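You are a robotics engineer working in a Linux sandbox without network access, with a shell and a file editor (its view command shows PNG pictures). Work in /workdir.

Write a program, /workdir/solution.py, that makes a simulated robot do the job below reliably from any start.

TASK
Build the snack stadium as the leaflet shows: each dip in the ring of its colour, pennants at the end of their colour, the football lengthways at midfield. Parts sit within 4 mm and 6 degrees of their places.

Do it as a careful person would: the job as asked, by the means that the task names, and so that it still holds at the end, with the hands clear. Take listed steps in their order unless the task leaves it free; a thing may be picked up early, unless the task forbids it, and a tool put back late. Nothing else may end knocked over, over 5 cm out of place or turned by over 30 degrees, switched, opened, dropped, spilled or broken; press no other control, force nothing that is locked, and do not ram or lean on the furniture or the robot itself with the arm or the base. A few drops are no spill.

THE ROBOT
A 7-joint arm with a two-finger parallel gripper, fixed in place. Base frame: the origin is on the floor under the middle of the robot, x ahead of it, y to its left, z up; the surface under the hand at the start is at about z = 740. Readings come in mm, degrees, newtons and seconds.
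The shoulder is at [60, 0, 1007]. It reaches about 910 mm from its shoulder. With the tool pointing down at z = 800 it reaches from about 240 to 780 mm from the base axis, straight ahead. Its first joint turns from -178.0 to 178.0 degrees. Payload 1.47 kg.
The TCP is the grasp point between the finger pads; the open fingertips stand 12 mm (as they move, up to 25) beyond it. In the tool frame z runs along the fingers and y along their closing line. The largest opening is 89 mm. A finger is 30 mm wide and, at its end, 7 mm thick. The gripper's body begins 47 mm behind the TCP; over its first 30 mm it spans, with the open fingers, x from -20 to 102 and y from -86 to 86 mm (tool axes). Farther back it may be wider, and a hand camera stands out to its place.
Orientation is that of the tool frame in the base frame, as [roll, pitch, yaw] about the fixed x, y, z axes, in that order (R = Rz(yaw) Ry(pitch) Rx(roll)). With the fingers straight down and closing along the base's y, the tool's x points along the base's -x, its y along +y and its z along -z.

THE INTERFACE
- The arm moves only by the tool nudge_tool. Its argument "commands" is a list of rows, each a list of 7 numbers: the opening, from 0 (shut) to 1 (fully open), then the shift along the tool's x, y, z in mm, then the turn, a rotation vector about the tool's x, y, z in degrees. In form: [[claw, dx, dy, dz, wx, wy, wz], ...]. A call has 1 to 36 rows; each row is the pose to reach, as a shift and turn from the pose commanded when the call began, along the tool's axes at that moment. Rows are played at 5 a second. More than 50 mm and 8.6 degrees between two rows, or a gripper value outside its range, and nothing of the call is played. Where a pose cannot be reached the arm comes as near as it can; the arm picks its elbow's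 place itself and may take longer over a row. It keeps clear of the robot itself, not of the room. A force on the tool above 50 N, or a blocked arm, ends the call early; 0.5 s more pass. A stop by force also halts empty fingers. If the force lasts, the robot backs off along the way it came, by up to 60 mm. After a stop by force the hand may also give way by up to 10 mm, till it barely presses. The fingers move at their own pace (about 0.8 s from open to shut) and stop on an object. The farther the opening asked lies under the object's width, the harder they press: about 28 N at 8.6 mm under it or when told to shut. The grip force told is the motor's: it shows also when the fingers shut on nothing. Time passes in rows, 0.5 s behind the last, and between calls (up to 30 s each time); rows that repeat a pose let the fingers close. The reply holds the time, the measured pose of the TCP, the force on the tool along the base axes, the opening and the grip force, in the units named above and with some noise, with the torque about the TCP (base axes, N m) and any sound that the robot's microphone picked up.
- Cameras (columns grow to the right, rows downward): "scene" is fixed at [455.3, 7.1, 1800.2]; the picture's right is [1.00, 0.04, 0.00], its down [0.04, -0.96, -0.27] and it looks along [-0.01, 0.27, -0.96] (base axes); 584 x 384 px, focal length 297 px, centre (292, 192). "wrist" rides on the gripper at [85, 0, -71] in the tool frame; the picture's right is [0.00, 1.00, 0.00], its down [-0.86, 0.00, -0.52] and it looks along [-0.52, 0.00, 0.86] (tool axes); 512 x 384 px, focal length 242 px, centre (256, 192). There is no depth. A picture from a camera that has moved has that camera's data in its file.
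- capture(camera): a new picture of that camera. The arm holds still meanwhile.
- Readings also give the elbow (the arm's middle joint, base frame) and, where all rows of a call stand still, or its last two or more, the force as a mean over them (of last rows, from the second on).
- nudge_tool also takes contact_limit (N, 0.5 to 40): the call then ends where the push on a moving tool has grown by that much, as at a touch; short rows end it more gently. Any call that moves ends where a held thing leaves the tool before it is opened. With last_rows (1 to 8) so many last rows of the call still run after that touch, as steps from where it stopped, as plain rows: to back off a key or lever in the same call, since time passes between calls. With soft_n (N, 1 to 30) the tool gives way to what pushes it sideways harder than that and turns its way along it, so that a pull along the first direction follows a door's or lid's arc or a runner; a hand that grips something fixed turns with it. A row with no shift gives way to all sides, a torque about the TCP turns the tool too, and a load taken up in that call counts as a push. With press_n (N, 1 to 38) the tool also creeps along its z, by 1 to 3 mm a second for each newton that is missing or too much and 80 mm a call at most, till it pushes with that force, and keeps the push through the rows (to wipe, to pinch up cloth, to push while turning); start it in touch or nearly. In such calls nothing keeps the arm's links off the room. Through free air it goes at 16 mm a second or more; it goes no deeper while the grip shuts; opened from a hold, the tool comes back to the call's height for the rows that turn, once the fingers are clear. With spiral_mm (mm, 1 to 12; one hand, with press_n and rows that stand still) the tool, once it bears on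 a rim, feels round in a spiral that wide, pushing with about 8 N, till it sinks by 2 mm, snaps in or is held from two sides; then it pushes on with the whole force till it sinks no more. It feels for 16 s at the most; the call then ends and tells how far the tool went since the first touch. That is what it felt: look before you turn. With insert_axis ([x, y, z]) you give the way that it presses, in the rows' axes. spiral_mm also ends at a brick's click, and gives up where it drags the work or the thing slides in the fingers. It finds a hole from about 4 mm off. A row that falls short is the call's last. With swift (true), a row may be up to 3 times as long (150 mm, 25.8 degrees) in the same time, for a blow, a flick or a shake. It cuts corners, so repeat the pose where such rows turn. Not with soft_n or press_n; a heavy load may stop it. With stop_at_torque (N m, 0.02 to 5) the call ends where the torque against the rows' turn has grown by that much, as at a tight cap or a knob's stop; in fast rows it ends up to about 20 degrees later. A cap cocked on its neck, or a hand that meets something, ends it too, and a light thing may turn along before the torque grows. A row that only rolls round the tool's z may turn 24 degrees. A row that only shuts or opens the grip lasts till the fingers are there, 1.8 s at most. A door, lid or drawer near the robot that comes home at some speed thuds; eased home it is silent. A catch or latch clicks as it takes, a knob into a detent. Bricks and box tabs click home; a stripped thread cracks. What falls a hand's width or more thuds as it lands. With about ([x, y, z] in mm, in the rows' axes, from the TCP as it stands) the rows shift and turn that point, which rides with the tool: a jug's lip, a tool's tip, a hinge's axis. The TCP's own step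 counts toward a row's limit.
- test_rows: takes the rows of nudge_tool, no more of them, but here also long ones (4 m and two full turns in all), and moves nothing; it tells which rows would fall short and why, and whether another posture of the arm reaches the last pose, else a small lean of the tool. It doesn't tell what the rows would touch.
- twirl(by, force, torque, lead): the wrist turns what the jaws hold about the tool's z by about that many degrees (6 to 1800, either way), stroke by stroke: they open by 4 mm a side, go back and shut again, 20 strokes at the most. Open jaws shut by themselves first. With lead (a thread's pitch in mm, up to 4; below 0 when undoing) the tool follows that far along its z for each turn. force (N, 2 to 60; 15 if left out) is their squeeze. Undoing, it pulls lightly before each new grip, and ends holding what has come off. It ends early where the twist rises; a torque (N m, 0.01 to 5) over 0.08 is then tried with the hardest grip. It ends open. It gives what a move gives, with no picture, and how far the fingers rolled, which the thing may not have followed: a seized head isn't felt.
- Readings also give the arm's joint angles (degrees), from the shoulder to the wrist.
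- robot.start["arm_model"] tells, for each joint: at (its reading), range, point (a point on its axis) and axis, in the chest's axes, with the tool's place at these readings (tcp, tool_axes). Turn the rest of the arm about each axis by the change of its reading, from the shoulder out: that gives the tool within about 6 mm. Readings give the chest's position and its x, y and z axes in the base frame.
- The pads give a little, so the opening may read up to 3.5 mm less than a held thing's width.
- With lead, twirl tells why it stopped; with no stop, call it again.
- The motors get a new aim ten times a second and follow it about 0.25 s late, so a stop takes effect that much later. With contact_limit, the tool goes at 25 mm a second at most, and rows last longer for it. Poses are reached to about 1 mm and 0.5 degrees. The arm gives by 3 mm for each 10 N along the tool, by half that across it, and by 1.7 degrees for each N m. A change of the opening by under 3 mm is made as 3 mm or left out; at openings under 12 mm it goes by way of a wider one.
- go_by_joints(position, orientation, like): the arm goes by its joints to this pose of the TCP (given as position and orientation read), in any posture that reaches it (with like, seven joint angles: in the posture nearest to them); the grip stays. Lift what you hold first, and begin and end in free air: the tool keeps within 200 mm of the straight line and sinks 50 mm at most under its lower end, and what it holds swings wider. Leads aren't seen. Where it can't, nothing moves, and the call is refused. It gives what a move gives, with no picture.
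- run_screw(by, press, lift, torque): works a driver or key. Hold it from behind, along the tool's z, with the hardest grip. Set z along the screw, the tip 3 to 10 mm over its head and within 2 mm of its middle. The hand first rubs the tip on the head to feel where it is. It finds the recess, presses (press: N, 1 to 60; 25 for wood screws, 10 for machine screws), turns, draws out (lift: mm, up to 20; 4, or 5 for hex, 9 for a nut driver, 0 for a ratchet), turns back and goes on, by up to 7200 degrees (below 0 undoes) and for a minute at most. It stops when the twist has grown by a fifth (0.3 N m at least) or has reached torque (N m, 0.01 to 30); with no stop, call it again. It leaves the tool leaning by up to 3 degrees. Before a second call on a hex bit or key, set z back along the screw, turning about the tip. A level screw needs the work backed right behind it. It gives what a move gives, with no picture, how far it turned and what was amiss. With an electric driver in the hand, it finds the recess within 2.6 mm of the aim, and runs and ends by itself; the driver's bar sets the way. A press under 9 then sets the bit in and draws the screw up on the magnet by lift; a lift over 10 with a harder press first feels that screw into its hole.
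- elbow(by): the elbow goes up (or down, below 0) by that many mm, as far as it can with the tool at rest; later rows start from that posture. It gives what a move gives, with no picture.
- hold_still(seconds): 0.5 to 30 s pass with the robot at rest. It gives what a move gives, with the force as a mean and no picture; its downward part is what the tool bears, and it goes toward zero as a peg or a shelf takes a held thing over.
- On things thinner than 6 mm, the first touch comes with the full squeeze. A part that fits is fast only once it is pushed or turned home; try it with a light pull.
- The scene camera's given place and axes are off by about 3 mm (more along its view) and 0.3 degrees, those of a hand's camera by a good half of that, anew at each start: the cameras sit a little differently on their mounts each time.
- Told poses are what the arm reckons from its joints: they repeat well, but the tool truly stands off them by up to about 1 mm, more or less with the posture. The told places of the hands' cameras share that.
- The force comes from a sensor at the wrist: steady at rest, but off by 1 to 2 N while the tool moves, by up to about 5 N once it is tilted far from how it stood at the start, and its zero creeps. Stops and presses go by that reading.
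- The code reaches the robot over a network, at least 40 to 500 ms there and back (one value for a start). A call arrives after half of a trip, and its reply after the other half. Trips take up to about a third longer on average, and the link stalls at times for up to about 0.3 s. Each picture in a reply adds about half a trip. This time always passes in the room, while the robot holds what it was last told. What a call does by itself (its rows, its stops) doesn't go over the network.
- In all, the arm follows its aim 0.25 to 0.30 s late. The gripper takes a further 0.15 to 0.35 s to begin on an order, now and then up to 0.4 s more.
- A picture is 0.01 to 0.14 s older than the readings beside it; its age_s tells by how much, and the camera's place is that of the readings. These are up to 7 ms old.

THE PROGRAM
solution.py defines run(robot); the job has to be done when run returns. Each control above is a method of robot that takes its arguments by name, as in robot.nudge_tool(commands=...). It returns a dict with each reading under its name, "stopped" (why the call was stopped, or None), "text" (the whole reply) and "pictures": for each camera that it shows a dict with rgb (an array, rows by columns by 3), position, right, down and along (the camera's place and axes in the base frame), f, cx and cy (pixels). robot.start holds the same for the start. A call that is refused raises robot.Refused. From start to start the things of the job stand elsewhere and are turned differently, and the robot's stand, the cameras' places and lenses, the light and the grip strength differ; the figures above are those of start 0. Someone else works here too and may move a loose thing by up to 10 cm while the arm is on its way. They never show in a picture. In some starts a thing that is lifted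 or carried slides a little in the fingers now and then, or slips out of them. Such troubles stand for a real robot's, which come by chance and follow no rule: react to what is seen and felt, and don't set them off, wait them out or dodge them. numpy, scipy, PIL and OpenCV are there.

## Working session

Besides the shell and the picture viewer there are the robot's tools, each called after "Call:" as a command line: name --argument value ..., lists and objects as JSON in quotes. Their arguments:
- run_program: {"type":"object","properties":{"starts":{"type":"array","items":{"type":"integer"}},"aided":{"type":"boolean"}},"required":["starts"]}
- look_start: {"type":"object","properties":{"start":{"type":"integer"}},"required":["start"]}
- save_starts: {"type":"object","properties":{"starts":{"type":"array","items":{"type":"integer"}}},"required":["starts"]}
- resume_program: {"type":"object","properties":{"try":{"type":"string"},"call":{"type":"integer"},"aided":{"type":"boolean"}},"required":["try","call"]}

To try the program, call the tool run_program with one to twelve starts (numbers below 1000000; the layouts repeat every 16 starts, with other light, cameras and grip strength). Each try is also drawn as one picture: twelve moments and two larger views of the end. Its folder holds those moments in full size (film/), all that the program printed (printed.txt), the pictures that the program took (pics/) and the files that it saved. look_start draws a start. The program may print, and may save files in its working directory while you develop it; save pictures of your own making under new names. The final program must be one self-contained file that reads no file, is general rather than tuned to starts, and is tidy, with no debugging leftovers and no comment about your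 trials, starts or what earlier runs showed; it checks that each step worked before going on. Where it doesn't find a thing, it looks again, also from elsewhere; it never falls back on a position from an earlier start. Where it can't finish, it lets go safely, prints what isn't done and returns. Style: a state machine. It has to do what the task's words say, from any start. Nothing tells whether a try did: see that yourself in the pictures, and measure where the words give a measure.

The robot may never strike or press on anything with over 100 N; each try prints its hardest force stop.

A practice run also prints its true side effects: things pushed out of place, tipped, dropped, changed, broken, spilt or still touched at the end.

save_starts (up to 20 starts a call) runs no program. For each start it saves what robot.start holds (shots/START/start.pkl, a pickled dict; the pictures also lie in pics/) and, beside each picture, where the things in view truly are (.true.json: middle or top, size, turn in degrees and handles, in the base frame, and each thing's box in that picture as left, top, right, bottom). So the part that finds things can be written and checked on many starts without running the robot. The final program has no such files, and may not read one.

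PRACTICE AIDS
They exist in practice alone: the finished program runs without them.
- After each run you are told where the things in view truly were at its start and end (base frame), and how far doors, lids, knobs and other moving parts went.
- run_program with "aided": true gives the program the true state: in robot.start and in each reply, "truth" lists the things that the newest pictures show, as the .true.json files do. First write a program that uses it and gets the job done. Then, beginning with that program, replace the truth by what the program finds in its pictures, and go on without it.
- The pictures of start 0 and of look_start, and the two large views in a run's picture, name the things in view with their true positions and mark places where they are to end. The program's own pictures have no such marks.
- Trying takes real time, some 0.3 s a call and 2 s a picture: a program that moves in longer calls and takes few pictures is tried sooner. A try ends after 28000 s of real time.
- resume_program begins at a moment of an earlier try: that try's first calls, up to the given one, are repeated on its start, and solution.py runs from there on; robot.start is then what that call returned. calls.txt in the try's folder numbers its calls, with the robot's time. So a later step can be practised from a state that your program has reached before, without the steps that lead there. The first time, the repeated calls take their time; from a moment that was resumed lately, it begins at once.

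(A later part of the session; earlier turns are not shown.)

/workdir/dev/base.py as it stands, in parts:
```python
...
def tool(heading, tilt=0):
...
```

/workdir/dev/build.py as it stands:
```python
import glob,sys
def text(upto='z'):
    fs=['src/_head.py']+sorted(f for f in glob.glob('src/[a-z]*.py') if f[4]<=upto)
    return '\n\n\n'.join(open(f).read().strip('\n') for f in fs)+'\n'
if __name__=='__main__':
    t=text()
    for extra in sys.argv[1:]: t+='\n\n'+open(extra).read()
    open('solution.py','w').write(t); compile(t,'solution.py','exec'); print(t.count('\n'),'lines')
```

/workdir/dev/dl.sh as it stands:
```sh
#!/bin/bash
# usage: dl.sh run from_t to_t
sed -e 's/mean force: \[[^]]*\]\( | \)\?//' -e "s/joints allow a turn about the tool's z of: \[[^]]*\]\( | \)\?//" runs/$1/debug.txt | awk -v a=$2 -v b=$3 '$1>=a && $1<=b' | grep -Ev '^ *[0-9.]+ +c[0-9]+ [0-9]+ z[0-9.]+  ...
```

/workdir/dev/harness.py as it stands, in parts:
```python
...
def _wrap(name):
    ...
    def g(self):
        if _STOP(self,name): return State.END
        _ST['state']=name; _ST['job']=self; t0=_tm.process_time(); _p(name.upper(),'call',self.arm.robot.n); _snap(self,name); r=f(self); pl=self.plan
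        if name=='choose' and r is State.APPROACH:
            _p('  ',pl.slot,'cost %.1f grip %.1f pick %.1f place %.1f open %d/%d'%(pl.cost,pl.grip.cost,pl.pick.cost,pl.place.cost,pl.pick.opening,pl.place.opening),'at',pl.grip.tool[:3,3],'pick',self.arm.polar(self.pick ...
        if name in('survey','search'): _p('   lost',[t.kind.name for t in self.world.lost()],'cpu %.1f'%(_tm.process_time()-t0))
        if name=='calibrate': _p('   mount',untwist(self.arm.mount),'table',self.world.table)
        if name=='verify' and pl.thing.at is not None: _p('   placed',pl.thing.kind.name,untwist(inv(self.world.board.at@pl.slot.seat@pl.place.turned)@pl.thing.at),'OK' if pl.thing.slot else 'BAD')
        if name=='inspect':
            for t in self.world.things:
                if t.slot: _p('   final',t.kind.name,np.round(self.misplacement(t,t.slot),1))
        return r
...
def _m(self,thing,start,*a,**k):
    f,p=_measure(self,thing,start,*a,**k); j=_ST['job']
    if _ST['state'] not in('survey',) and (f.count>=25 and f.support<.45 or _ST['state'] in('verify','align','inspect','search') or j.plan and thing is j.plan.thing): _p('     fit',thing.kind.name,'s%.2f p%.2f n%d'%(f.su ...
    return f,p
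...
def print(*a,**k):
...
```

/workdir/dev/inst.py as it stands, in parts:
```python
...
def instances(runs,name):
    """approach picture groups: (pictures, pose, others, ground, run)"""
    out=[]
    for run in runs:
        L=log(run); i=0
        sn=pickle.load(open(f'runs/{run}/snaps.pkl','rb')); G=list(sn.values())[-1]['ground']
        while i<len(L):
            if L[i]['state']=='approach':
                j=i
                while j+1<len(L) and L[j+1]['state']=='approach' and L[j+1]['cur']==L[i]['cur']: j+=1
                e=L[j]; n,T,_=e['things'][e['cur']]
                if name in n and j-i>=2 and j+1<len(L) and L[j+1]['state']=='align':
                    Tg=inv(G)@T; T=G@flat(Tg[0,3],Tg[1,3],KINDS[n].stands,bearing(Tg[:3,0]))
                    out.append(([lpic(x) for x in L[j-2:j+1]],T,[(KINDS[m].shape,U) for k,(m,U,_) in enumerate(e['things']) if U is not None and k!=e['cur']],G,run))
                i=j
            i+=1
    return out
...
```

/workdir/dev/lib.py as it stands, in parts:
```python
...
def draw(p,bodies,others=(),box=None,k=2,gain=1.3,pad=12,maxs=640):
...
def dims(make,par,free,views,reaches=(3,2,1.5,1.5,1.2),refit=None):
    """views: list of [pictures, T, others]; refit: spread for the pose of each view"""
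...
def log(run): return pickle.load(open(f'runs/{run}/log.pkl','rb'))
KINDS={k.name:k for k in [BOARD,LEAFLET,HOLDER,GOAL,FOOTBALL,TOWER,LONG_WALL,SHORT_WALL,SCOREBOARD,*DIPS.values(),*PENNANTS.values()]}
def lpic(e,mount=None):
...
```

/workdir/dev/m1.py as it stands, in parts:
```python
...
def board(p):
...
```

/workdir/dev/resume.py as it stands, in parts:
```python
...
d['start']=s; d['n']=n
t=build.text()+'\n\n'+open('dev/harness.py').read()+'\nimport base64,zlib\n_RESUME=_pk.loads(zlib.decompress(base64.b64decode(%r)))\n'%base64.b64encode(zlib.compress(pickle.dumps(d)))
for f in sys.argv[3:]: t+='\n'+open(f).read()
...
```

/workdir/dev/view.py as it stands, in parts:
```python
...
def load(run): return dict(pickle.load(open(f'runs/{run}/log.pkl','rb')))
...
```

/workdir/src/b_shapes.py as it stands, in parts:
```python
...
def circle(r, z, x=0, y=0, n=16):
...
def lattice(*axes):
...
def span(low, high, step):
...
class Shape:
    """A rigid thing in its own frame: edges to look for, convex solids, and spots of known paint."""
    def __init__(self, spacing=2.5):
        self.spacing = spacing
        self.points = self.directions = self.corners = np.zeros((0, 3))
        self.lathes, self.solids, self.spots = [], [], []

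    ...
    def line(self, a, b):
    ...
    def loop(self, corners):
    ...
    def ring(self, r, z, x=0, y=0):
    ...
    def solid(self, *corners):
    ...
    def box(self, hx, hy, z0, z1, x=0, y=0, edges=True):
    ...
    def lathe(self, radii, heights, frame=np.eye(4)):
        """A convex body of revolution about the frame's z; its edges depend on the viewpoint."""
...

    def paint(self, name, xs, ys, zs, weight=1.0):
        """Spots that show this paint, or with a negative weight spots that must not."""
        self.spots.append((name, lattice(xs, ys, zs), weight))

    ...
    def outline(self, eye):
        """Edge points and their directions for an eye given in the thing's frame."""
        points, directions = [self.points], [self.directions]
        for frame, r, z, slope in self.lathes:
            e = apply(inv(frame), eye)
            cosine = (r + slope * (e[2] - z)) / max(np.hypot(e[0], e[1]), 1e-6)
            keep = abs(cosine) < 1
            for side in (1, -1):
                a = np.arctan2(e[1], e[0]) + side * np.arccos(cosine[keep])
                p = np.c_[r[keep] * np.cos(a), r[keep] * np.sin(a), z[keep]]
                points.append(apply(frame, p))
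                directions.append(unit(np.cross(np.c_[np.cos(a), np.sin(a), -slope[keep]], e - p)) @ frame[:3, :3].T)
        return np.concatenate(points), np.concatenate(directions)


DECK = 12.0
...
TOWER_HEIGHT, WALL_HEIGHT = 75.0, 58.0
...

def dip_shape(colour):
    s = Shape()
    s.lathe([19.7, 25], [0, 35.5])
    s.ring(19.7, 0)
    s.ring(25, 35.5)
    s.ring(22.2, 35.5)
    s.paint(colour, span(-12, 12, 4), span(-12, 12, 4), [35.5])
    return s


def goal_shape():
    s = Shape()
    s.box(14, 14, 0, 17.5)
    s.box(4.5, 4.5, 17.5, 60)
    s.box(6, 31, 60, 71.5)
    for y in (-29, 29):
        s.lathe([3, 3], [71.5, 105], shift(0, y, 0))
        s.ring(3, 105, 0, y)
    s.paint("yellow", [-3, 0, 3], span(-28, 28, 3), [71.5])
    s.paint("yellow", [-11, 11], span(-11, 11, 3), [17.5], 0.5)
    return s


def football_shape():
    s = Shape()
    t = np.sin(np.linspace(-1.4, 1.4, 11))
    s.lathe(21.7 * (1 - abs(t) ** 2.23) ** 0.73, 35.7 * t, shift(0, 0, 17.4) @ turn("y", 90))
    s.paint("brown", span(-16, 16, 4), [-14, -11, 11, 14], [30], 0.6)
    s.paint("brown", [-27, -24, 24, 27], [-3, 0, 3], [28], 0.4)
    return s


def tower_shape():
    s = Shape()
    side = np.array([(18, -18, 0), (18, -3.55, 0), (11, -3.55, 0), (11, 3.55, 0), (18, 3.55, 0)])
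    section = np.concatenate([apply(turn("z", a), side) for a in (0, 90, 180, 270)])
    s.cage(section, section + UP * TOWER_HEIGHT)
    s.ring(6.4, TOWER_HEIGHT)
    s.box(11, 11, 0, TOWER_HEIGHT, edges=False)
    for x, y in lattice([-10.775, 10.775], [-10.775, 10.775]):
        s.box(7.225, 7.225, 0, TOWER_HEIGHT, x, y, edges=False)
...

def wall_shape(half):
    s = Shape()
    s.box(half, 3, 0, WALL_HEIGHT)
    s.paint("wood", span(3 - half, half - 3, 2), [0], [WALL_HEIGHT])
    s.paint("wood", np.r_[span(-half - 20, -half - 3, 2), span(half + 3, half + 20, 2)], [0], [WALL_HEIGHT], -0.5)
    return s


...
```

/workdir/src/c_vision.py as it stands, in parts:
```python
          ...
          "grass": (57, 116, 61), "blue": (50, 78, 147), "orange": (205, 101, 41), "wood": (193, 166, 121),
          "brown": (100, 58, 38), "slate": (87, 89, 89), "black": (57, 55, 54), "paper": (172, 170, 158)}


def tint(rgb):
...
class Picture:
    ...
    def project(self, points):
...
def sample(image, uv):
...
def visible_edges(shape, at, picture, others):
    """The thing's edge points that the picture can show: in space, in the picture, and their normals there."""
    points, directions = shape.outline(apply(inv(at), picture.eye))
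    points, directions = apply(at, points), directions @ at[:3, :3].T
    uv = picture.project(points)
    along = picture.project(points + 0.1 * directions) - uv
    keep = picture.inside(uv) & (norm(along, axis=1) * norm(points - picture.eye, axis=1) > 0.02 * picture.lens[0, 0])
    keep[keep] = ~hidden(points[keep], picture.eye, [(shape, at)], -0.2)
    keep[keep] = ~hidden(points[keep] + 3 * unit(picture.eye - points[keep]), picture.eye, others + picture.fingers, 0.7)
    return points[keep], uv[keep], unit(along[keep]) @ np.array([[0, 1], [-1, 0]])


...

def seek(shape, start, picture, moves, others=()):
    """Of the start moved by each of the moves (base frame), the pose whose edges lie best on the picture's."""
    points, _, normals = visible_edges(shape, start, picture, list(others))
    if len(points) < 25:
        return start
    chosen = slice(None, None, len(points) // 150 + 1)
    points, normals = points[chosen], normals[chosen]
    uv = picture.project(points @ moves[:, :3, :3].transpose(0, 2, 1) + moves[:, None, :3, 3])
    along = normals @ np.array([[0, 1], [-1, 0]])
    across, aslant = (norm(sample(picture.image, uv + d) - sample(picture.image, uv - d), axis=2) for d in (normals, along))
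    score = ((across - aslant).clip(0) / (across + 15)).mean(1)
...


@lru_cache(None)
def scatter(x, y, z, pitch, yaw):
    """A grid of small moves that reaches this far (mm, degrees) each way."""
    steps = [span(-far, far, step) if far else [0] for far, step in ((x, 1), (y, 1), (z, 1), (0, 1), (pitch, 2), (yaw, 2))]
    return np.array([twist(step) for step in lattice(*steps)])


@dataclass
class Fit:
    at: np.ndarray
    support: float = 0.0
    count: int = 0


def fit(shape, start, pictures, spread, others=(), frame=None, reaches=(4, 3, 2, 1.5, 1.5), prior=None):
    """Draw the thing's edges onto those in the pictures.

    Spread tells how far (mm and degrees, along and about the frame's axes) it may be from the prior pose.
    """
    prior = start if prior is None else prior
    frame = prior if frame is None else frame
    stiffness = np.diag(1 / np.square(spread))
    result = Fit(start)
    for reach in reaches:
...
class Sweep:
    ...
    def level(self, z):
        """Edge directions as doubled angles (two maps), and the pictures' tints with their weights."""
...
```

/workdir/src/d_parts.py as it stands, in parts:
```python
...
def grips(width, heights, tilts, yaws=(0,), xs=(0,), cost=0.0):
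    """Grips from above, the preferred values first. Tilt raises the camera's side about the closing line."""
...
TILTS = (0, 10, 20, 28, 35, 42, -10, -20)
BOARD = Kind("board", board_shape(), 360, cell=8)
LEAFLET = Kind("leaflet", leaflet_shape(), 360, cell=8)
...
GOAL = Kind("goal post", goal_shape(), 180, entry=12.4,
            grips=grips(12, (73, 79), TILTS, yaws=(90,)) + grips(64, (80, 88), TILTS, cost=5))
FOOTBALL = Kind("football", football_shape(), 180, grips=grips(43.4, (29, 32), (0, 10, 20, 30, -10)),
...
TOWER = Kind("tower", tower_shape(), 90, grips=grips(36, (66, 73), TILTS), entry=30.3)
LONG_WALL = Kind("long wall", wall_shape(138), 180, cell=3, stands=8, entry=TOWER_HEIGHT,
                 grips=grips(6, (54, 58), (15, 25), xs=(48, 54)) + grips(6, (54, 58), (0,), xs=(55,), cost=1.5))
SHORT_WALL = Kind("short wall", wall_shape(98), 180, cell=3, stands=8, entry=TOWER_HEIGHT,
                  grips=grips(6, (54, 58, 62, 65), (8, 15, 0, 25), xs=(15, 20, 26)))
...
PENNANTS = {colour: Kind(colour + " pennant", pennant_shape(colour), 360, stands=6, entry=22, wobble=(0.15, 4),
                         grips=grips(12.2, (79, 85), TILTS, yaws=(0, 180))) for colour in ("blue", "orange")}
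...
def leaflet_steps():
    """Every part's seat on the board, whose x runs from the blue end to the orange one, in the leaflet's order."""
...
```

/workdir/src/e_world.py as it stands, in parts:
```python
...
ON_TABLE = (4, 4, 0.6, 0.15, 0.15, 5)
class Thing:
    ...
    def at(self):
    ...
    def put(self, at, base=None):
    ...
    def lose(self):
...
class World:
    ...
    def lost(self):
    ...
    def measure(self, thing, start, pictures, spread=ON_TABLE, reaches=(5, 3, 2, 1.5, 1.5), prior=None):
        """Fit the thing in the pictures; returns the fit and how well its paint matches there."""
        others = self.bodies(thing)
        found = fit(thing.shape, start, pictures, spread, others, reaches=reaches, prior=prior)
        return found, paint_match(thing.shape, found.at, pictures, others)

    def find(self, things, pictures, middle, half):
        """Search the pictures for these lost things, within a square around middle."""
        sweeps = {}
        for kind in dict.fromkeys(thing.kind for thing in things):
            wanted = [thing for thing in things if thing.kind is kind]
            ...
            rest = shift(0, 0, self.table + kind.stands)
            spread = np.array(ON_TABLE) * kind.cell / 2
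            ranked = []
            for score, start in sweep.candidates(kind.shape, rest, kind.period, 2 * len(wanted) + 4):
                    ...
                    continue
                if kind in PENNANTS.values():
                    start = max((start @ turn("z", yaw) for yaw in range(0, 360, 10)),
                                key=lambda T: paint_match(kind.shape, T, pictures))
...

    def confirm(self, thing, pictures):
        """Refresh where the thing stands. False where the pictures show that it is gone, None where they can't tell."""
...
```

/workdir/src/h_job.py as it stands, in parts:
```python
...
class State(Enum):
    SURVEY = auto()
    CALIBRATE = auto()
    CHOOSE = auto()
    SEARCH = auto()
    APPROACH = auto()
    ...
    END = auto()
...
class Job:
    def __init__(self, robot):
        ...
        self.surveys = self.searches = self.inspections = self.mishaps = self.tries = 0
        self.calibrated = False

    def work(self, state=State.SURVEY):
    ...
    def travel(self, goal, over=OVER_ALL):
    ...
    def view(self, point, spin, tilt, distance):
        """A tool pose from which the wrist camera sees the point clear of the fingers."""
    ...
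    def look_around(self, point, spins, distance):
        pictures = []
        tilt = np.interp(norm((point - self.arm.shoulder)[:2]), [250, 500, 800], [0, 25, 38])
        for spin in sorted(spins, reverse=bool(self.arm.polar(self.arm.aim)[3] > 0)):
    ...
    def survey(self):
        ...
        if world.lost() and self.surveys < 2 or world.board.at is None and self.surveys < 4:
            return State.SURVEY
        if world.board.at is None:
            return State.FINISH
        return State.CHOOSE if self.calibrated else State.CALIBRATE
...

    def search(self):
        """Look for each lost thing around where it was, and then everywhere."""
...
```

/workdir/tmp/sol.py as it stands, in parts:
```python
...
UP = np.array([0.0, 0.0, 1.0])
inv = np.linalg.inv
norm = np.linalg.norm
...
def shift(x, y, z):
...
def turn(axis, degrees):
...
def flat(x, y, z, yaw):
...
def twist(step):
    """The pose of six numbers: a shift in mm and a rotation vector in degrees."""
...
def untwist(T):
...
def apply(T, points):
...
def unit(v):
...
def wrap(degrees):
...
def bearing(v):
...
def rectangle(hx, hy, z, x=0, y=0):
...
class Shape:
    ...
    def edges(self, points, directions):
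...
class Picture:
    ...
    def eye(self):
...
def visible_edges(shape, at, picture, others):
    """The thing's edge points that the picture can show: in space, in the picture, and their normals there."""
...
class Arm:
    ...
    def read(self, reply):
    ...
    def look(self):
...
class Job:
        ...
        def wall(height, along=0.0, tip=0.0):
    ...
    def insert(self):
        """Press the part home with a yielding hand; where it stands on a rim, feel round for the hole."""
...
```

```bash
cd /workdir; cat tmp/d3.py; cat tmp/t9.py; cat dev/sv.py | head -60
```

```text
import sys; sys.path.insert(0,'dev')
from inst import *
R=['015_start%d'%k for k in range(2)]
def make(b,bh,p,cx,cy,c0,c1,uy,ur,top):
    s=Shape()
    s.box(b,b,0,bh); s.box(p,p,bh,c0); s.box(cx,cy,c0,c1)
    for y in (-uy,uy):
        s.lathe([ur,ur],[c1,top],shift(0,y,0)); s.ring(ur,top,0,y)
    return s
I=instances(R,'goal'); print(len(I))
par=dict(b=13.81,bh=17.52,p=4.43,cx=5.91,cy=31.07,c0=60.13,c1=71.57,uy=29,ur=3.01,top=104.93)
V=[[P,T,o] for P,T,o,*_ in I]
par=dims(make,par,list(par),V,reaches=(3,2,1.5,1.5,1.2,1.2),refit=(5,5,.4,.1,.1,5)); s=make(**par)
report(s,I,V)
ims=[cv2.resize(draw(v[0][j],[(s,v[1])],v[2],box='auto',gain=1.3,maxs=500,pad=8),(400,400)) for v in V[:2] for j in (1,2)]
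def make(a,b,zc,e1,e2):
    s=Shape(); t=np.sin(np.linspace(-1.4,1.4,15))
    s.lathe(b*(1-abs(t)**e1)**e2,a*t,shift(0,0,zc)@turn('y',90)); return s
I=instances(R,'foot'); print(len(I))
par=dict(a=35.7,b=21.7,zc=17.4,e1=2.23,e2=.73)
V=[[P,T,o] for P,T,o,*_ in I]
par=dims(make,par,['a','b','zc'],V,reaches=(3,2,1.5,1.5,1.2,1.2),refit=(5,5,.2,.1,.1,5)); s=make(**par)
report(s,I,V)
ims+=[cv2.resize(draw(v[0][j],[(s,v[1])],v[2],box='auto',gain=1.3,maxs=500,pad=20),(400,400)) for v in V[:2] for j in (0,2)]
cv2.imwrite('tmp/o.png',np.vstack([np.hstack(ims[:4]),np.hstack(ims[4:])]))
import sys; sys.path.insert(0,'dev')
from lib import *
import sol, cProfile, pstats
m=World.measure
def mm(self,thing,start,*a,**k):
    f,p=m(self,thing,start,*a,**k); print('   ',thing.kind.name,'s%.2f p%.2f n%d'%(f.support,p,f.count),untwist(f.at)[[0,1,2,5]],untwist(inv(start)@f.at)[[0,1,5]]) if 'penn' in thing.kind.name or 'short' in thing.kind.name else 0; return f,p
World.measure=mm
cProfile.run(open('tmp/t8.py').read(),'tmp/prof'); pstats.Stats('tmp/prof').sort_stats('tottime').print_stats(8)
import sys; sys.path.insert(0,'dev')
from view import *
RUN={k:('007_start4' if k==4 else '009_start%d'%k if k>12 else '008_start%d'%k) for k in range(16)}
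if __name__=='__main__':
    L=load(RUN[int(sys.argv[1])])
    sheet([crop(L[n],f=1,gain=1.1,name=n) if n!='scene' else cv2.resize(crop(L[n],(0,0,584,384),f=1,gain=1.1),(512,384)) for n in L if not n.startswith('cal') and not n.startswith('grip')],4,'tmp/a.png')
```

View /workdir/start0/pics/000_scene.png

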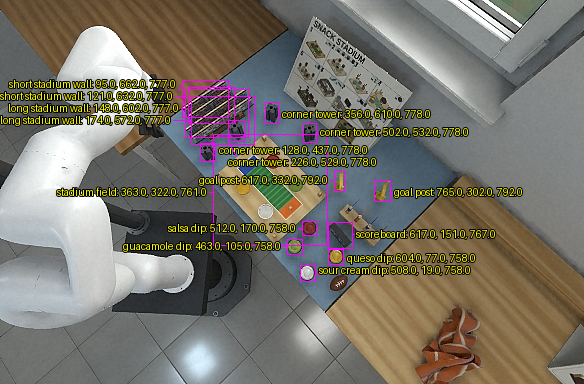

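```bash
cd /workdir; python - <<'E'
import re
s=open('src/b_shapes.py').read()
s=s.replace("self.lathes, self.solids, self.spots = [], [], []","self.lathes, self.fillings, self.solids, self.spots = [], [], [], []")
s=s.replace('''    def paint(self, name,''','''    def filling(self, r, z, brim):
        """The edge of what fills a cup, which shows only against the far wall."""
        self.fillings.append((circle(r, z, n=int(6.3 * r / self.spacing)), r, brim))

    def paint(self, name,''')
s=s.replace('''        return np.concatenate(points), np.concatenate(directions)
''','''        for edge, r, brim in self.fillings:
            seen = edge + (eye - edge) * (brim - edge[0, 2]) / max(eye[2] - edge[0, 2], 10)
            keep = norm(seen[:, :2], axis=1) < r
            points.append(seen[keep])
            directions.append(unit(np.cross(UP, edge[keep])))
        return np.concatenate(points), np.concatenate(directions)
''')
a=s.index('def dip_shape'); b=s.index('def wall_shape')
s=s[:a]+'''def dip_shape(colour):
    s = Shape()
    s.lathe([22.2, 23.6], [2, 30])
    s.solid(circle(24.6, 31), circle(24.6, 35.4))
    s.ring(21.25, 0.8)
    s.ring(25, 35.5)
    s.ring(22.65, 35.5)
    s.filling(22.35, 32.9, 35.5)
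    s.paint(colour, span(-12, 12, 4), span(-12, 12, 4), [35.5])
    return s


def goal_shape():
    s = Shape()
    s.box(13.9, 13.9, 0, 17)
    s.box(4.4, 4.4, 17, 60)
    s.box(5.9, 31.9, 60, 70)
    for y in (-29.25, 29.25):
        s.lathe([2.9, 2.9], [70, 103.2], shift(0, y, 0))
        s.ring(2.9, 103.2, 0, y)
    s.paint("yellow", [-3, 0, 3], span(-28, 28, 3), [70])
    s.paint("yellow", [-11, 11], span(-11, 11, 3), [17], 0.5)
    return s


def football_shape():
    s = Shape()
    t = np.sin(np.linspace(-1.4, 1.4, 11))
    s.lathe(21.7 * (1 - abs(t) ** 2.23) ** 0.73, 35.45 * t, shift(0, 0, 17.9) @ turn("y", 90))
    s.paint("brown", span(-16, 16, 4), [-14, -11, 11, 14], [30], 0.6)
    s.paint("brown", [-27, -24, 24, 27], [-3, 0, 3], [28], 0.4)
    return s


def tower_shape():
    def section(half, slot, z):
        side = [(half, -half, z), (half, -slot, z), (11, -slot, z), (11, slot, z), (half, slot, z)]
        return np.concatenate([apply(turn("z", a), side) for a in (0, 90, 180, 270)])

    s = Shape()
    s.loop(section(17.35, 3.5, 0))
    s.loop(section(17.95, 3.5, TOWER_HEIGHT))
    for foot, top in zip(section(17.7, 3.9, 0), section(17.7, 3.9, TOWER_HEIGHT)):
        s.line(foot, top)
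    s.ring(6.3, TOWER_HEIGHT)
    s.box(10.95, 10.95, 0.3, TOWER_HEIGHT, edges=False)
    for x, y in lattice([-10.63, 10.63], [-10.63, 10.63]):
        s.box(6.67, 6.67, 0.3, TOWER_HEIGHT, x, y, edges=False)
    s.paint("slate", [-15, -11, -8, 8, 11, 15], [-15, -11, -8, 8, 11, 15], [TOWER_HEIGHT])
    return s


'''+s[b:]
open('src/b_shapes.py','w').write(s)
s=open('src/d_parts.py').read()
s=s.replace("grips(12, (73, 79), TILTS, yaws=(90,))","grips(12, (72, 78), TILTS, yaws=(90,))")
open('src/d_parts.py','w').write(s)
E
dev/dl.sh 015_start0 540 700 | tail -32; dev/dl.sh 015_start1 500 700 | tail -22
```

```text
 616.2    the short wall at (150, 0) on the board cost 8.0 grip 2.0 pick 1.0 place 5.1 open 20/26 at [11.89 -0.   61.59] pick [ 86. 675. 809. -45.   0. -15.] place [ 28. 475. 813.  17.  -0. -15.] cpu 1.9
 616.2 APPROACH call 283
 623.1    pic 88 call 285
 623.1      fit short wall s1.00 p0.87 n173 [-2.22 -1.37 -0.1   0.   -0.01  0.14]
 627.5    pic 89 call 288
 627.5      fit short wall s0.87 p0.82 n158 [-0.61 -0.15  0.02 -0.    0.01  0.13]
 631.9    pic 90 call 291
 631.9      fit short wall s0.95 p0.67 n121 [ 0.15  0.2  -0.12 -0.    0.01 -0.22]
 631.9 GRASP call 291
 634.5    c292 4  z809.6 F[0.0, -0.4, 0.1] M[-0.03, 0.04, 0.03] w6.1 g27 
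 636.5    c293 5 co5 z839.5 F[0.0, -0.1, -0.5] M[0.01, -0.01, 0.01] w6.1 g27 
 636.5 CARRY call 293
 643.5 ALIGN call 294
 643.5    pic 91 call 295
 643.5      held s0.70 n80 [-1.18 -0.03  1.24 -0.02 -1.01  0.24] SLID
 643.5      fit board s1.00 p0.63 n284 [-0.46  1.49  0.62  0.05 -0.03  0.03]
 643.5      fit tower s0.00 p0.82 n0 [ 0. -0.  0.  0. -0.  0.]
 643.5      fit tower s0.64 p0.75 n135 [ 0.56  0.23 -0.01 -0.04  0.04  0.25]
 647.5    pic 92 call 298
 647.5      held s0.69 n80 [ 0.11  0.06  0.07 -0.   -0.23 -0.03] 
 647.5      fit board s1.00 p0.61 n243 [-0.02 -0.01 -0.12  0.    0.02  0.04]
 647.5      fit tower s0.67 p0.77 n9 [ 0.16  0.01 -0.05 -0.    0.02 -0.06]
 647.5      fit tower s0.70 p0.67 n136 [ 0.   -0.04 -0.02 -0.01 -0.03  0.16]
 647.5 !! Not done: the long wall at (0, 110) on the board
 647.5 !! Not done: the long wall at (0, -110) on the board
 647.5 !! Not done: the short wall at (150, 0) on the board
 647.5 !! Not done: the short wall at (-150, 0) on the board
 647.5 !! Not done: the scoreboard at (0, 110) on the board
 647.5 !! Not done: the blue pennant at (-150, 110) on the board
 647.5 !! Not done: the orange pennant at (150, 110) on the board
 647.5 !! Not done: the orange pennant at (150, -110) on the board
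 647.5 !! Not done: the blue pennant at (-150, -110) on the board
 558.2    c276 5 co5 z840.3 F[-0.5, -0.1, -1.0] M[0.05, -0.1, -0.02] w5.9 g27 
 558.2 CARRY call 276
 564.7 ALIGN call 277
 564.7    pic 85 call 278
 564.7      held s0.51 n84 [-0.55  0.23  1.04 -0.02  0.52  0.09] 
 564.7      fit board s0.98 p0.70 n294 [ 0.32 -0.42 -0.22  0.04 -0.05  0.16]
 564.7      fit tower s0.00 p0.00 n0 [ 0. -0.  0.  0. -0. -0.]
 564.7      fit tower s0.69 p0.71 n138 [ 0.33  0.16  0.01 -0.03  0.03  0.23]
 568.2    pic 86 call 281
 568.2      held s0.54 n84 [-0.49  0.24  1.63 -0.01  0.16  0.04] 
 568.2      fit board s0.99 p0.71 n242 [-0.06  0.   -0.01  0.01  0.02 -0.01]
 568.2      fit tower s0.00 p0.57 n0 [0. 0. 0. 0. 0. 0.]
 568.2      fit tower s0.81 p0.69 n162 [ 0.32 -0.09 -0.07 -0.   -0.01 -0.36]
 568.2 !! Not done: the long wall at (0, 110) on the board
 568.2 !! Not done: the long wall at (0, -110) on the board
 568.2 !! Not done: the short wall at (150, 0) on the board
 568.2 !! Not done: the short wall at (-150, 0) on the board
 568.2 !! Not done: the scoreboard at (0, 110) on the board
 568.2 !! Not done: the blue pennant at (-150, 110) on the board
 568.2 !! Not done: the orange pennant at (150, 110) on the board
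 568.2 !! Not done: the orange pennant at (150, -110) on the board
 568.2 !! Not done: the blue pennant at (-150, -110) on the board
```

```bash
cd /workdir; cat > tmp/v.py <<'E'
import sys; sys.path.insert(0,'dev')
from lib import *
# usage: v.py run i j ... [raw]
run=sys.argv[1]; L=log(run); raw='raw' in sys.argv; ims=[]
for a in sys.argv[2:]:
    if a=='raw': continue
    if '_' in a: run=a; L=log(run); continue
    e=L[int(a)]; p=lpic(e); b=[(KINDS[n].shape,p.tool@e['held'] if e['held'] is not None and k==e['cur'] else T) for k,(n,T,_) in enumerate(e['things']) if T is not None]
    im=draw(p,b,k=1.5) if not raw and b else cv2.resize(np.clip(p.image[...,::-1]*1.3,0,255).astype(np.uint8),None,fx=1.5,fy=1.5,interpolation=cv2.INTER_CUBIC)
    cv2.putText(im,a,(5,25),0,.8,(0,255,255),2); ims.append(cv2.resize(im,(768,576)))
while len(ims)%2 and len(ims)>1: ims.append(ims[0]*0)
cv2.imwrite('tmp/o.png',np.vstack([np.hstack(ims[i:i+2]) for i in range(0,len(ims),2)]))
E
python tmp/v.py 015_start0 89 90 91 92
```

```text
(no output)
```

View /workdir/tmp/o.png

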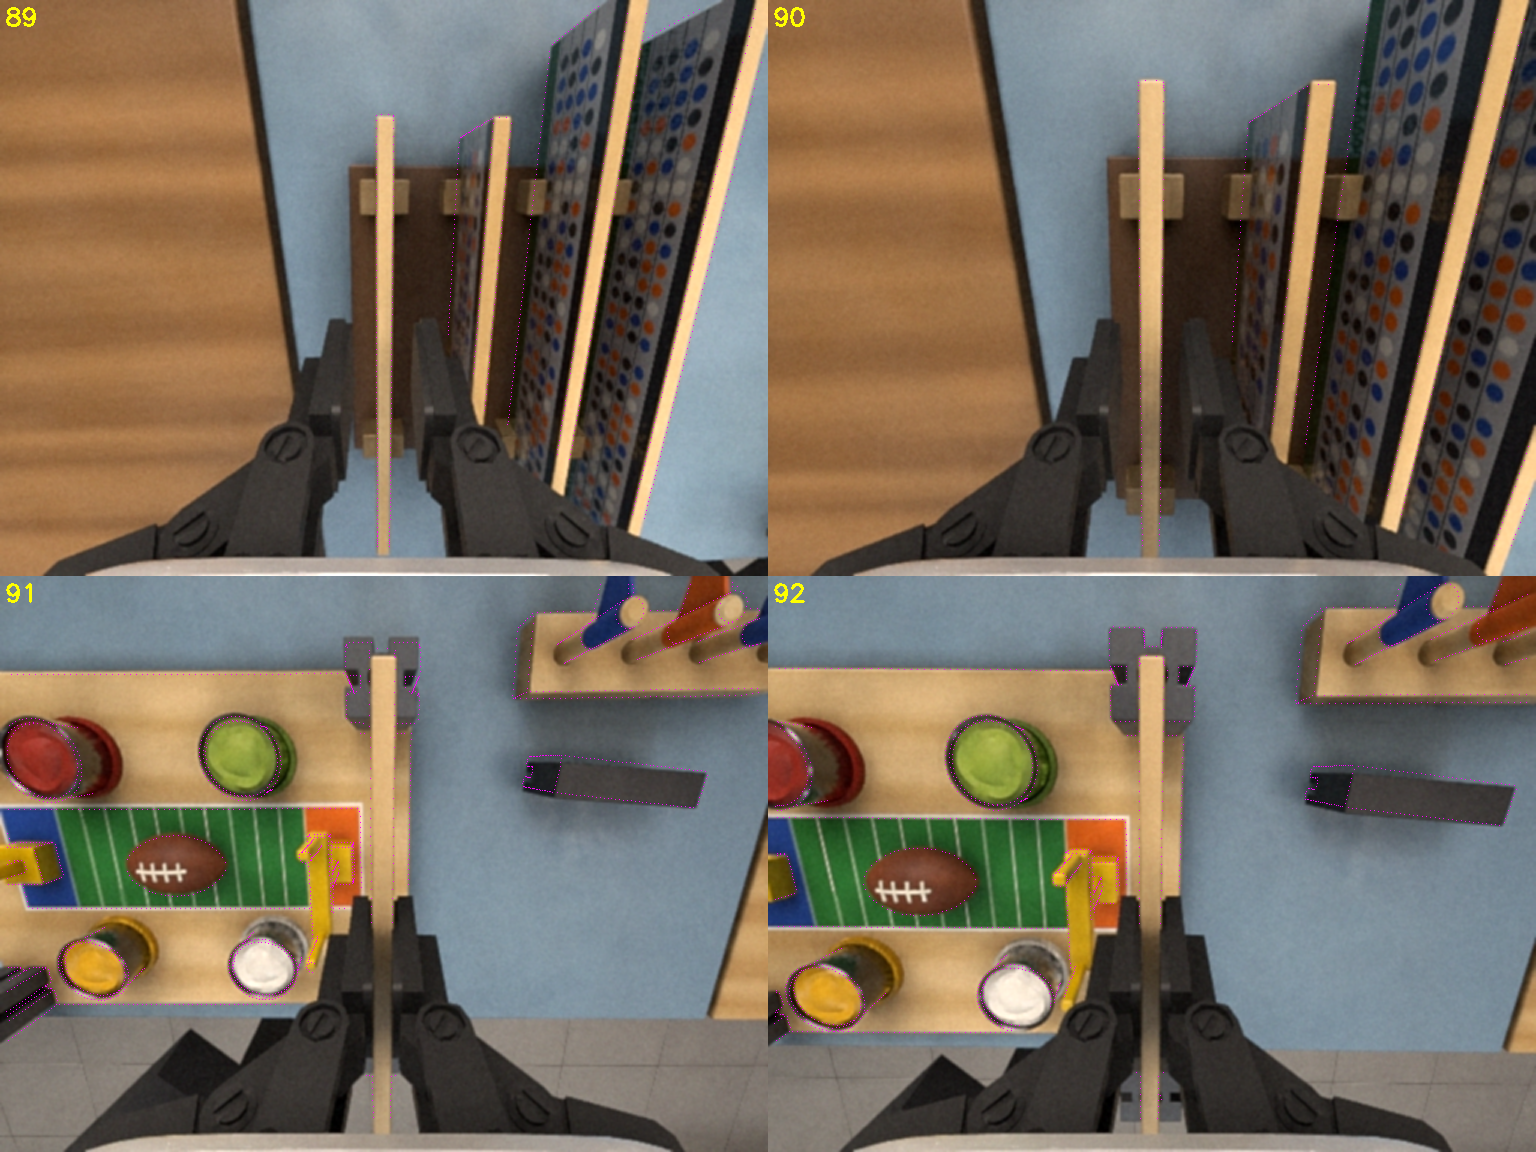

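```bash
cd /workdir; cat > tmp/d4.py <<'E'
import sys; sys.path.insert(0,'dev')
from inst import *
for name,half in (('short wall',98),('long wall',138)):
    def make(half,t,h,z0):
        s=Shape(4); s.solid(rectangle(half-.05,t-.05,z0+.3),rectangle(half-.05,t-.05,h)); 
        for a,b,n in (((-half,t,h),(half,t,h),60),((-half,-t,h),(half,-t,h),60),((half,-t,h),(half,t,h),3),((-half,-t,h),(-half,t,h),3),((half,t,0),(half,t,h),20),((half,-t,0),(half,-t,h),20),((-half,t,0),(-half,t,h),20),((-half,-t,0),(-half,-t,h),20),((-half,t,z0),(half,t,z0),60),((-half,-t,z0),(half,-t,z0),60)):
            a,b=np.array(a,float),np.array(b,float); s.edges(a+np.outer((np.arange(n)+.5)/n*(.6 if n==3 else 1)+(.2 if n==3 else 0),b-a),b-a)
        return s
    V=[]
    for run in ('015_start0','015_start1'):
        L=log(run); G=list(pickle.load(open(f'runs/{run}/snaps.pkl','rb')).values())[-1]['ground']
        last=[e for e in L if e['state']=='approach'][-1]
        P=[lpic(e,last['mount']) for e in L if e['held'] is None and e['t']<=last['t']]
        for k,(n,T,_) in enumerate(last['things']):
            if n==name:
                o=[(KINDS[m].shape,U) for j,(m,U,_) in enumerate(last['things']) if U is not None and j!=k and 'wall' in m]
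                Tg=inv(G)@T; T=G@flat(Tg[0,3],Tg[1,3],8,bearing(Tg[:3,0]))
                PP=[p for p in P if norm(p.eye-T[:3,3])<420 and len(visible_edges(KINDS[n].shape,T,p,o)[0])>60]
                print(len(PP),end=' '); V.append([PP,T,o])
    par=dims(make,dict(half=half,t=3,h=58,z0=0),['half','t','h','z0'],V,reaches=(3,2,1.5,1.5,1.2,1.2),refit=(5,5,.1,.1,.1,5))
E
python tmp/d4.py
```

```text
8 6 6 10 med 0.23 n 3330 half=97.45(0.03) t=3.02(0.01) h=57.60(0.04) z0=0.39(0.12)
21 13 19 16 med 0.25 n 7019 half=137.64(0.03) t=3.04(0.01) h=57.72(0.03) z0=1.07(0.05)
```

```bash
cd /workdir; python - <<'E'
def sub(f,a,b):
    s=open(f).read(); assert s.count(a)==1,(f,a,s.count(a)); open(f,'w').write(s.replace(a,b))
sub('src/b_shapes.py',"    s.box(half, 3, 0, WALL_HEIGHT)\n","    s.box(half, 3, 0.3, WALL_HEIGHT - 0.3)\n")
sub('src/d_parts.py',"wall_shape(138)","wall_shape(137.6)")
sub('src/d_parts.py',"wall_shape(98)","wall_shape(97.6)")
s=open('src/c_vision.py').read()
a=s.index('def seek'); b=s.index('@dataclass\nclass Fit')
s=s[:a]+'''@lru_cache(None)
def scatter(x=0, y=0, z=0, pitch=0, yaw=0):
    """A grid of small moves that reaches this far (mm, degrees) each way."""
    steps = [span(-far, far, step) if far else [0] for far, step in ((x, 1), (y, 1), (z, 1), (0, 1), (pitch, 2), (yaw, 2))]
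    return np.array([twist(step) for step in lattice(*steps)])


def seek(shape, start, pictures, moves, others=()):
    """Of the start moved by each of the moves (base frame), the pose whose edges lie best on the pictures'."""
    scores = np.zeros(len(moves))
    for picture in pictures:
        points, _, normals = visible_edges(shape, start, picture, list(others))
        if len(points) >= 25:
            chosen = slice(None, None, len(points) // 150 + 1)
            uv = picture.project(points[chosen] @ moves[:, :3, :3].transpose(0, 2, 1) + moves[:, None, :3, 3])
            across, along = (norm(sample(picture.image, uv + d) - sample(picture.image, uv - d), axis=2)
                             for d in (normals[chosen], normals[chosen] @ QUARTER))
            scores += ((across - along).clip(0) / (across + 15)).mean(1)
    poses = moves @ start
    return poses[np.argmax(scores - 0.001 * norm(poses[:, :3, 3] - start[:3, 3], axis=1))]


'''+s[b:]
s=s.replace("np.array([[0, 1], [-1, 0]])","QUARTER")
s=s.replace('''"paper": (172, 170, 158)}
''','''"paper": (172, 170, 158)}
QUARTER = np.array([[0, 1], [-1, 0]])
''')
open('src/c_vision.py','w').write(s)

sub('src/e_world.py','''        found = fit(thing.shape, start, pictures, spread, others, reaches=reaches, prior=prior)
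''','''        found = fit(thing.shape, start, pictures, spread, others, reaches=reaches, prior=prior)
        if found.support < 0.75 and found.count >= 25 and spread[0] >= 2:
            moves = start @ scatter(x=2 * spread[0], y=2 * spread[1], yaw=4 * bool(thing.kind.period)) @ inv(start)
            start = seek(thing.shape, start if prior is None else prior, pictures, moves, others)
            found = max(found, fit(thing.shape, start, pictures, spread, others, reaches=(2.5, 1.5, 1.5)), key=lambda f: f.support)
''')
sub('src/e_world.py','''                if kind in PENNANTS.values():
''','''                start = self.level(start, kind.stands)
                if kind in PENNANTS.values():
''')
sub('src/e_world.py','''            spread = np.array(ON_TABLE) * kind.cell / 2
''','''            spread = ON_TABLE if kind.cell < 4 else (16, 16, 3, 0.6, 0.6, 20)
''')
sub('src/e_world.py',"found.count >= 25 and spread[0] >= 2:","found.count >= 25 and 2 <= spread[0] <= 5:")

sub('src/h_job.py','''    CALIBRATE = auto()
''','''    CALIBRATE = auto()
    LOCATE = auto()
''')
sub('src/h_job.py','''        self.calibrated = False
''','''        self.calibrated, self.pictures = False, []
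''')
s=open('src/h_job.py').read()
a=s.index('        pictures = []\n        for radius, tilt'); b=s.index('    def search(self)')
s=s[:a]+'''        self.pictures = []
        for radius, tilt, distance, azimuth in stations:
            spot = flat(*arm.shoulder[:2], world.table, bearing(world.middle - arm.shoulder) + side * azimuth + offset)
            self.travel(self.view(apply(spot, (radius, 0, 0)), 0, tilt, distance), over=275)
            self.pictures.append(arm.look())
        if self.calibrated:
            return State.LOCATE
        world.find([thing for thing in world.lost() if thing.kind in (BOARD, LEAFLET)], self.pictures, world.middle, 600)
        if world.board.at is not None:
            return State.CALIBRATE
        return State.SURVEY if self.surveys < 4 else State.FINISH

    def calibrate(self):
        """Learn the wrist camera's true mount and the table's plane from views of the board."""
        arm, world = self.arm, self.world
        pictures, fits = [], []
        for spin, tilt, distance in ((-130, 0, 255), (-45, 22, 225), (45, 0, 255), (130, 22, 225), (0, 10, 225)):
            self.travel(self.view(apply(world.board.at, (0, 0, DECK)), spin, tilt, distance))
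            pictures.append(arm.look())
            fits.append(world.measure(world.board, world.board.at, pictures[-1:], (5, 5, 5, 1, 1, 2))[0])
            if fits[-1].support < 0.5:
                world.board.lose()
                return State.SURVEY if self.surveys < 4 else State.FINISH
        arm.mount, world.ground = calibrate(pictures, fits)
        world.board.put(world.ground)
        self.pictures += pictures
        for picture in self.pictures:
            picture.camera = picture.camera @ arm.mount
        self.calibrated = True
        return State.LOCATE

    def locate(self):
        """Find in the survey's pictures whatever is lost."""
        world = self.world
        for thing in world.things:
            if thing.at is not None and thing.base is None and world.confirm(thing, self.pictures) is False:
                thing.lose()
        world.find(world.lost(), self.pictures, world.middle, 600)
        if world.lost() and self.surveys < 2 or world.board.at is None and self.surveys < 4:
            return State.SURVEY
        return State.FINISH if world.board.at is None else State.CHOOSE

'''+s[b:]
s=s.replace('''            return State.SURVEY
        return State.CHOOSE if self.calibrated else State.CALIBRATE
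''','''            return State.SURVEY
        return State.CHOOSE
''')
open('src/h_job.py','w').write(s)
sub('dev/harness.py',"if name in('survey','search'):","if name in('survey','search','locate'):")
sub('dev/harness.py',"not in('survey',)","not in('survey','locate')")
E
cat > tmp/loc.py <<'E'
import sys; sys.path.insert(0,'dev')
from lib import *
# offline: locate from a run's survey + calibration pictures
for run in sys.argv[1:]:
    L=log(run); sn=list(pickle.load(open(f'runs/{run}/snaps.pkl','rb')).values())[-1]
    i=max(k for k,e in enumerate(L) if e['state']=='calibrate'); P=[lpic(e,sn['mount']) for e in L[:i+1]]
    W=World(leaflet_steps(),sn['middle']); W.ground=sn['ground']; t0=time.time()
    W.find(W.lost(),P,W.middle,600); print(run,'cpu %.0f'%(time.time()-t0),'lost',[t.kind.name for t in W.lost()])
    truth={}
    for e in L[:i+1]:
        for t in e['truth'] or []: truth[(t['name'],round(t['centre'][0]/8),round(t['centre'][1]/8))]=t
    for t in W.things:
        if t.at is not None:
            c=min(truth.values(),key=lambda q:norm(q['centre'][:2]-t.at[:2,3])); f,p=W.measure(t,t.at,P)
            print('  %-16s'%t.kind.name,untwist(t.at)[[0,1,5]].round(),'s%.2f p%.2f'%(f.support,p),*((c['name'],(t.at[:2,3]-c['centre'][:2]).round(1),round(wrap((bearing(t.at[:3,0])-c['yaw'])*4)/4,1)) if norm(c['centre'][:2]-t.at[:2,3])<30 else ()))
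E
python tmp/loc.py 015_start0 015_start2
```

```text
015_start0 cpu 93 lost []
  board            [364. 323. -45.] s0.79 p0.88 stadium field [1.4 1.3] 0.2
  leaflet          [552. 594. -42.] s0.59 p0.43
  pennant holder   [693. 191. 136.] s0.71 p0.54
  long wall        [176. 574.  41.] s0.82 p0.93 long stadium wall [1.9 1.8] -0.0
  long wall        [149. 604.  41.] s0.93 p0.88 long stadium wall [1.3 1.8] 0.0
  short wall       [123. 634.  41.] s0.89 p0.68 short stadium wall [2.1 2.3] -0.0
  short wall       [ 97. 664.  41.] s0.83 p0.92 short stadium wall [1.8 2.3] -0.0
  goal post        [619. 333.   0.] s0.70 p0.63 goal post [2.5 1. ] 0.4
  goal post        [768. 303. 164.] s0.74 p0.65 goal post [2.7 0.9] 0.0
  scoreboard       [619. 152. 131.] s0.62 p0.86 scoreboard [2.1 0.9] 0.3
  blue pennant     [648. 235.  47.] s0.69 p0.40
  orange pennant   [678. 205.  48.] s0.71 p0.45
  orange pennant   [738. 147.  47.] s0.68 p0.45
  blue pennant     [708. 176.  47.] s0.73 p0.40
  tower            [228. 531.  58.] s0.73 p0.82 corner tower [2.3 2. ] -0.4
  tower            [130. 439.  10.] s0.75 p0.86 corner tower [2.2 2. ] -0.0
  tower            [504. 533.  21.] s0.76 p0.74 corner tower [2.  0.8] 0.3
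  tower            [358. 611.  67.] s0.78 p0.79 corner tower [2.4 1.5] 0.2
  football         [618.  -8.  36.] s0.81 p0.77
  red dip          [513. 172.   1.] s0.59 p0.87 salsa dip [1.3 1.6] -43.7
  green dip        [464. 105.   3.] s0.62 p0.81 guacamole dip [0.9 0.3] -13.0
  yellow dip       [606.  79.   2.] s0.59 p0.78 queso dip [2.3 1.5] 44.0
  white dip        [510.  21.   3.] s0.66 p0.85 sour cream dip [1.8 1.7] 44.1
015_start2 cpu 85 lost []
  board            [379. 292. -45.] s0.95 p0.83 stadium field [ 0.7 -0.6] -0.1
  leaflet          [583. 467. -44.] s0.80 p0.57
  pennant holder   [690. 122. 130.] s0.91 p0.78
  long wall        [141. 501.  46.] s0.93 p0.80 long stadium wall [ 1.2 -0.6] -0.3
  long wall        [170. 473.  46.] s0.89 p0.82 long stadium wall [ 0.8 -0.6] -0.3
  short wall       [ 84. 557.  46.] s0.82 p0.76 short stadium wall [ 0.7 -0.9] -0.3
  short wall       [112. 529.  46.] s0.92 p0.67 short stadium wall [ 0.3 -0.5] -0.3
  goal post        [585. 371.   4.] s0.86 p0.67 goal post [ 1.  -1.8] -0.4
  goal post        [600. 214. 154.] s0.85 p0.66 goal post [ 1.  -1.3] -0.3
  scoreboard       [782. 154. 132.] s0.88 p0.76 scoreboard [ 0.3 -2. ] 0.2
  blue pennant     [703. 107.  40.] s0.82 p0.48
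  orange pennant   [730.  75.  40.] s0.83 p0.52
  orange pennant   [676. 139.  40.] s0.88 p0.46
  blue pennant     [649. 171.  40.] s0.81 p0.56
  tower            [323. 619.  30.] s0.87 p0.51 corner tower [ 1.4 -0.4] 0.1
  tower            [186. 409.  29.] s0.79 p0.54 corner tower [ 0.2 -0.3] -0.1
  tower            [114. 342.  64.] s0.91 p0.54 corner tower [ 0.3 -0.1] 0.4
  tower            [392. 575.  77.] s0.85 p0.59 corner tower [ 1.1 -1.2] -0.6
  football         [660.   0. 174.] s1.00 p0.77
  red dip          [529. 122.   0.] s0.72 p0.89 salsa dip [ 0.9 -1.2] 40.4
  green dip        [444.  41.   4.] s0.77 p0.93 guacamole dip [ 0.2 -1.4] 36.4
  yellow dip       [600.  83.   1.] s0.78 p0.84 queso dip [ 0.7 -1.1] -35.8
  white dip        [524. -16.   1.] s0.75 p0.91 sour cream dip [ 0.1 -1.8] 20.4
```

```bash
cd /workdir; cat > tmp/stop1.py <<'E'
_STOP=lambda j,name: name in('put_back','recover') or name=='approach' and j.plan.slot.attempts>0
E
python dev/resume.py 015_start0 298 tmp/stop1.py
```

```text
Traceback (most recent call last):
  File "/workdir/dev/resume.py", line 3, in <module>
    run,n=sys.argv[1],int(sys.argv[2]); d=pickle.load(open(f'runs/{run}/snaps.pkl','rb'))[n]
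                                          ~~~~~~~~~~~~~~~~~~~~~~~~~~~~~~~~~~~~~~~~~~~~~~~^^^
KeyError: 298
```

Call:
resume_program --try "015_start0" --call 298 --aided true

```text
start 0: the program ran to its end; ended at 687 s after 32 calls; force stops 0; side effects: st wall3 is still touched; picture: runs/018_start0/film.png
truly, at the start (base frame, mm): stadium field middle [363.0, 322.0, 761.0], turned -45.0 degrees; corner tower middle [128.0, 437.0, 778.0], turned -80.0 degrees; corner tower middle [226.0, 529.0, 778.0], turned -32.0 degrees; corner tower middle [502.0, 532.0, 778.0], turned 21.0 degrees; corner tower middle [356.0, 610.0, 778.0], turned -23.0 degrees; long stadium wall middle [174.0, 572.0, 777.0], turned 41.0 degrees; long stadium wall middle [148.0, 602.0, 777.0], turned 41.0 degrees; short stadium wall middle [121.0, 632.0, 777.0], turned 41.0 degrees; short stadium wall middle [95.0, 662.0, 777.0], turned 41.0 degrees; salsa dip middle [512.0, 170.0, 758.0], turned -45.0 degrees; guacamole dip middle [463.0, 105.0, 758.0], turned -74.0 degrees; queso dip middle [604.0, 77.0, 758.0], turned -42.0 degrees; sour cream dip middle [508.0, 19.0, 758.0], turned -41.0 degrees; goal post middle [765.0, 302.0, 792.0], turned -16.0 degrees; goal post middle [617.0, 332.0, 792.0], turned -180.0 degrees; scoreboard middle [617.0, 151.0, 767.0], turned 131.0 degrees
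truly, at the end (base frame, mm): stadium field middle [363.0, 322.0, 761.0], turned -45.0 degrees; corner tower middle [334.0, 506.0, 789.0], turned -135.0 degrees; corner tower middle [547.0, 296.0, 789.0], turned -45.0 degrees; corner tower middle [179.0, 349.0, 789.0], turned 45.0 degrees; corner tower middle [393.0, 139.0, 789.0], turned -44.0 degrees; long stadium wall middle [174.0, 572.0, 777.0], turned 41.0 degrees; long stadium wall middle [148.0, 602.0, 777.0], turned 41.0 degrees; short stadium wall middle [121.0, 632.0, 777.0], turned 41.0 degrees; short stadium wall middle [473.0, 220.0, 893.0], turned 45.0 degrees; salsa dip middle [371.0, 418.0, 770.0], turned 46.0 degrees; guacamole dip middle [460.0, 332.0, 770.0], turned -43.0 degrees; queso dip middle [268.0, 313.0, 770.0], turned -24.0 degrees; sour cream dip middle [356.0, 227.0, 770.0], turned -10.0 degrees; goal post middle [283.0, 401.0, 804.0], turned -45.0 degrees; goal post middle [444.0, 243.0, 804.0], turned 135.0 degrees; scoreboard middle [617.0, 151.0, 767.0], turned 131.0 degrees
start 1.6s [ 0.  0.  0.  0. -0. -0.] F [-0.22 -0.13 -0.31] M [0.01 0.01 0.01] w 6.1 
pre 2.1s [-2.14  0.07 -8.96  0.   -0.   -0.  ] F [-0.24 -0.03 -0.41] M [ 0.   -0.04  0.01] w 6.1 
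pre 1.5s [-2.21 -0.   -8.94  0.   -0.   -0.  ] F [-0.28 -0.03 -0.34] M [-0.    0.01  0.01] w 6.1 
press 5.1s [ -2.21  -0.02 -17.91  -0.1   -1.4   -0.  ] F [-0.06 -0.06  1.42] M [-0.04 -0.14  0.  ] w 6.1 
home 1.5s [ -2.17   0.05 -18.03  -0.1   -1.4   -0.  ] F [0.01 0.07 1.9 ] M [-0.01 -0.11  0.  ] w 6.1 
up 1.9s [ -1.03  -0.38 -15.65  -0.13  -1.1   -0.1 ] F [-0.35 -0.07 -0.42] M [ 0.01 -0.02  0.01] w 6.1 
up 1.5s [ -1.02  -0.24 -15.65  -0.1   -1.2   -0.  ] F [-0.24 -0.09 -0.4 ] M [-0.01 -0.01  0.  ] w 6.1 
up 1.9s [ 1.5  -0.45 -6.39 -0.1  -1.2  -0.  ] F [-0.24 -0.07 -0.56] M [-0.   -0.01  0.  ] w 6.1 
up 1.5s [ 1.54 -0.38 -6.5  -0.1  -1.2  -0.  ] F [-0.24 -0.03 -0.52] M [-0.03 -0.01  0.01] w 6.1 
up 1.8s [ 4.37 -0.16  3.3  -0.13 -1.2  -0.1 ] F [-0.07  0.07 -0.5 ] M [-0.02  0.02 -0.  ] w 6.1 
up 1.6s [ 4.15 -0.02  3.05 -0.1  -1.2  -0.  ] F [-0.13 -0.04 -0.44] M [-0.02 -0.02  0.01] w 6.1 
up 1.8s [10.12 -0.45 22.24 -0.13 -1.2  -0.1 ] F [-0.03 -0.28 -0.1 ] M [0.03 0.01 0.  ] w 6.1 
up 1.6s [ 9.74 -0.02 21.94 -0.1  -1.2  -0.  ] F [-0.11 -0.08 -0.41] M [-0.04 -0.01  0.01] w 6.1 
up 1.8s [18.39  0.4  51.6  -0.1  -1.2  -0.  ] F [-0.18 -0.07 -0.36] M [-0.01 -0.01  0.  ] w 6.1 
up 1.6s [18.4   0.47 51.39 -0.1  -1.2  -0.  ] F [-0.13 -0.07 -0.44] M [-0.01  0.    0.  ] w 6.1 
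up 1.8s [26.73 -0.02 79.79 -0.13 -1.2  -0.1 ] F [-0.15  0.07 -0.27] M [-0.03  0.01  0.01] w 6.1 
up 1.6s [27.23  0.26 80.48 -0.1  -1.2  -0.  ] F [-0.09 -0.01 -0.44] M [ 0.01  0.02 -0.  ] w 6.1 
up 1.8s [18.4   0.12 50.66 -0.1  -1.2  -0.  ] F [-0.17  0.14 -0.58] M [-0.03 -0.01  0.01] w 6.1 
up 1.6s [18.32 -0.16 50.89 -0.1  -1.2  -0.  ] F [-0.13  0.02 -0.4 ] M [-0.02  0.01  0.01] w 6.1 
up 1.8s [ 9.86  0.26 22.32 -0.1  -1.2  -0.  ] F [-0.25  0.   -0.34] M [-0.   -0.01  0.01] w 6.1 
up 1.6s [ 9.94  0.12 22.61 -0.1  -1.2  -0.  ] F [-0.16  0.04 -0.41] M [-0.03  0.01  0.01] w 6.1
```

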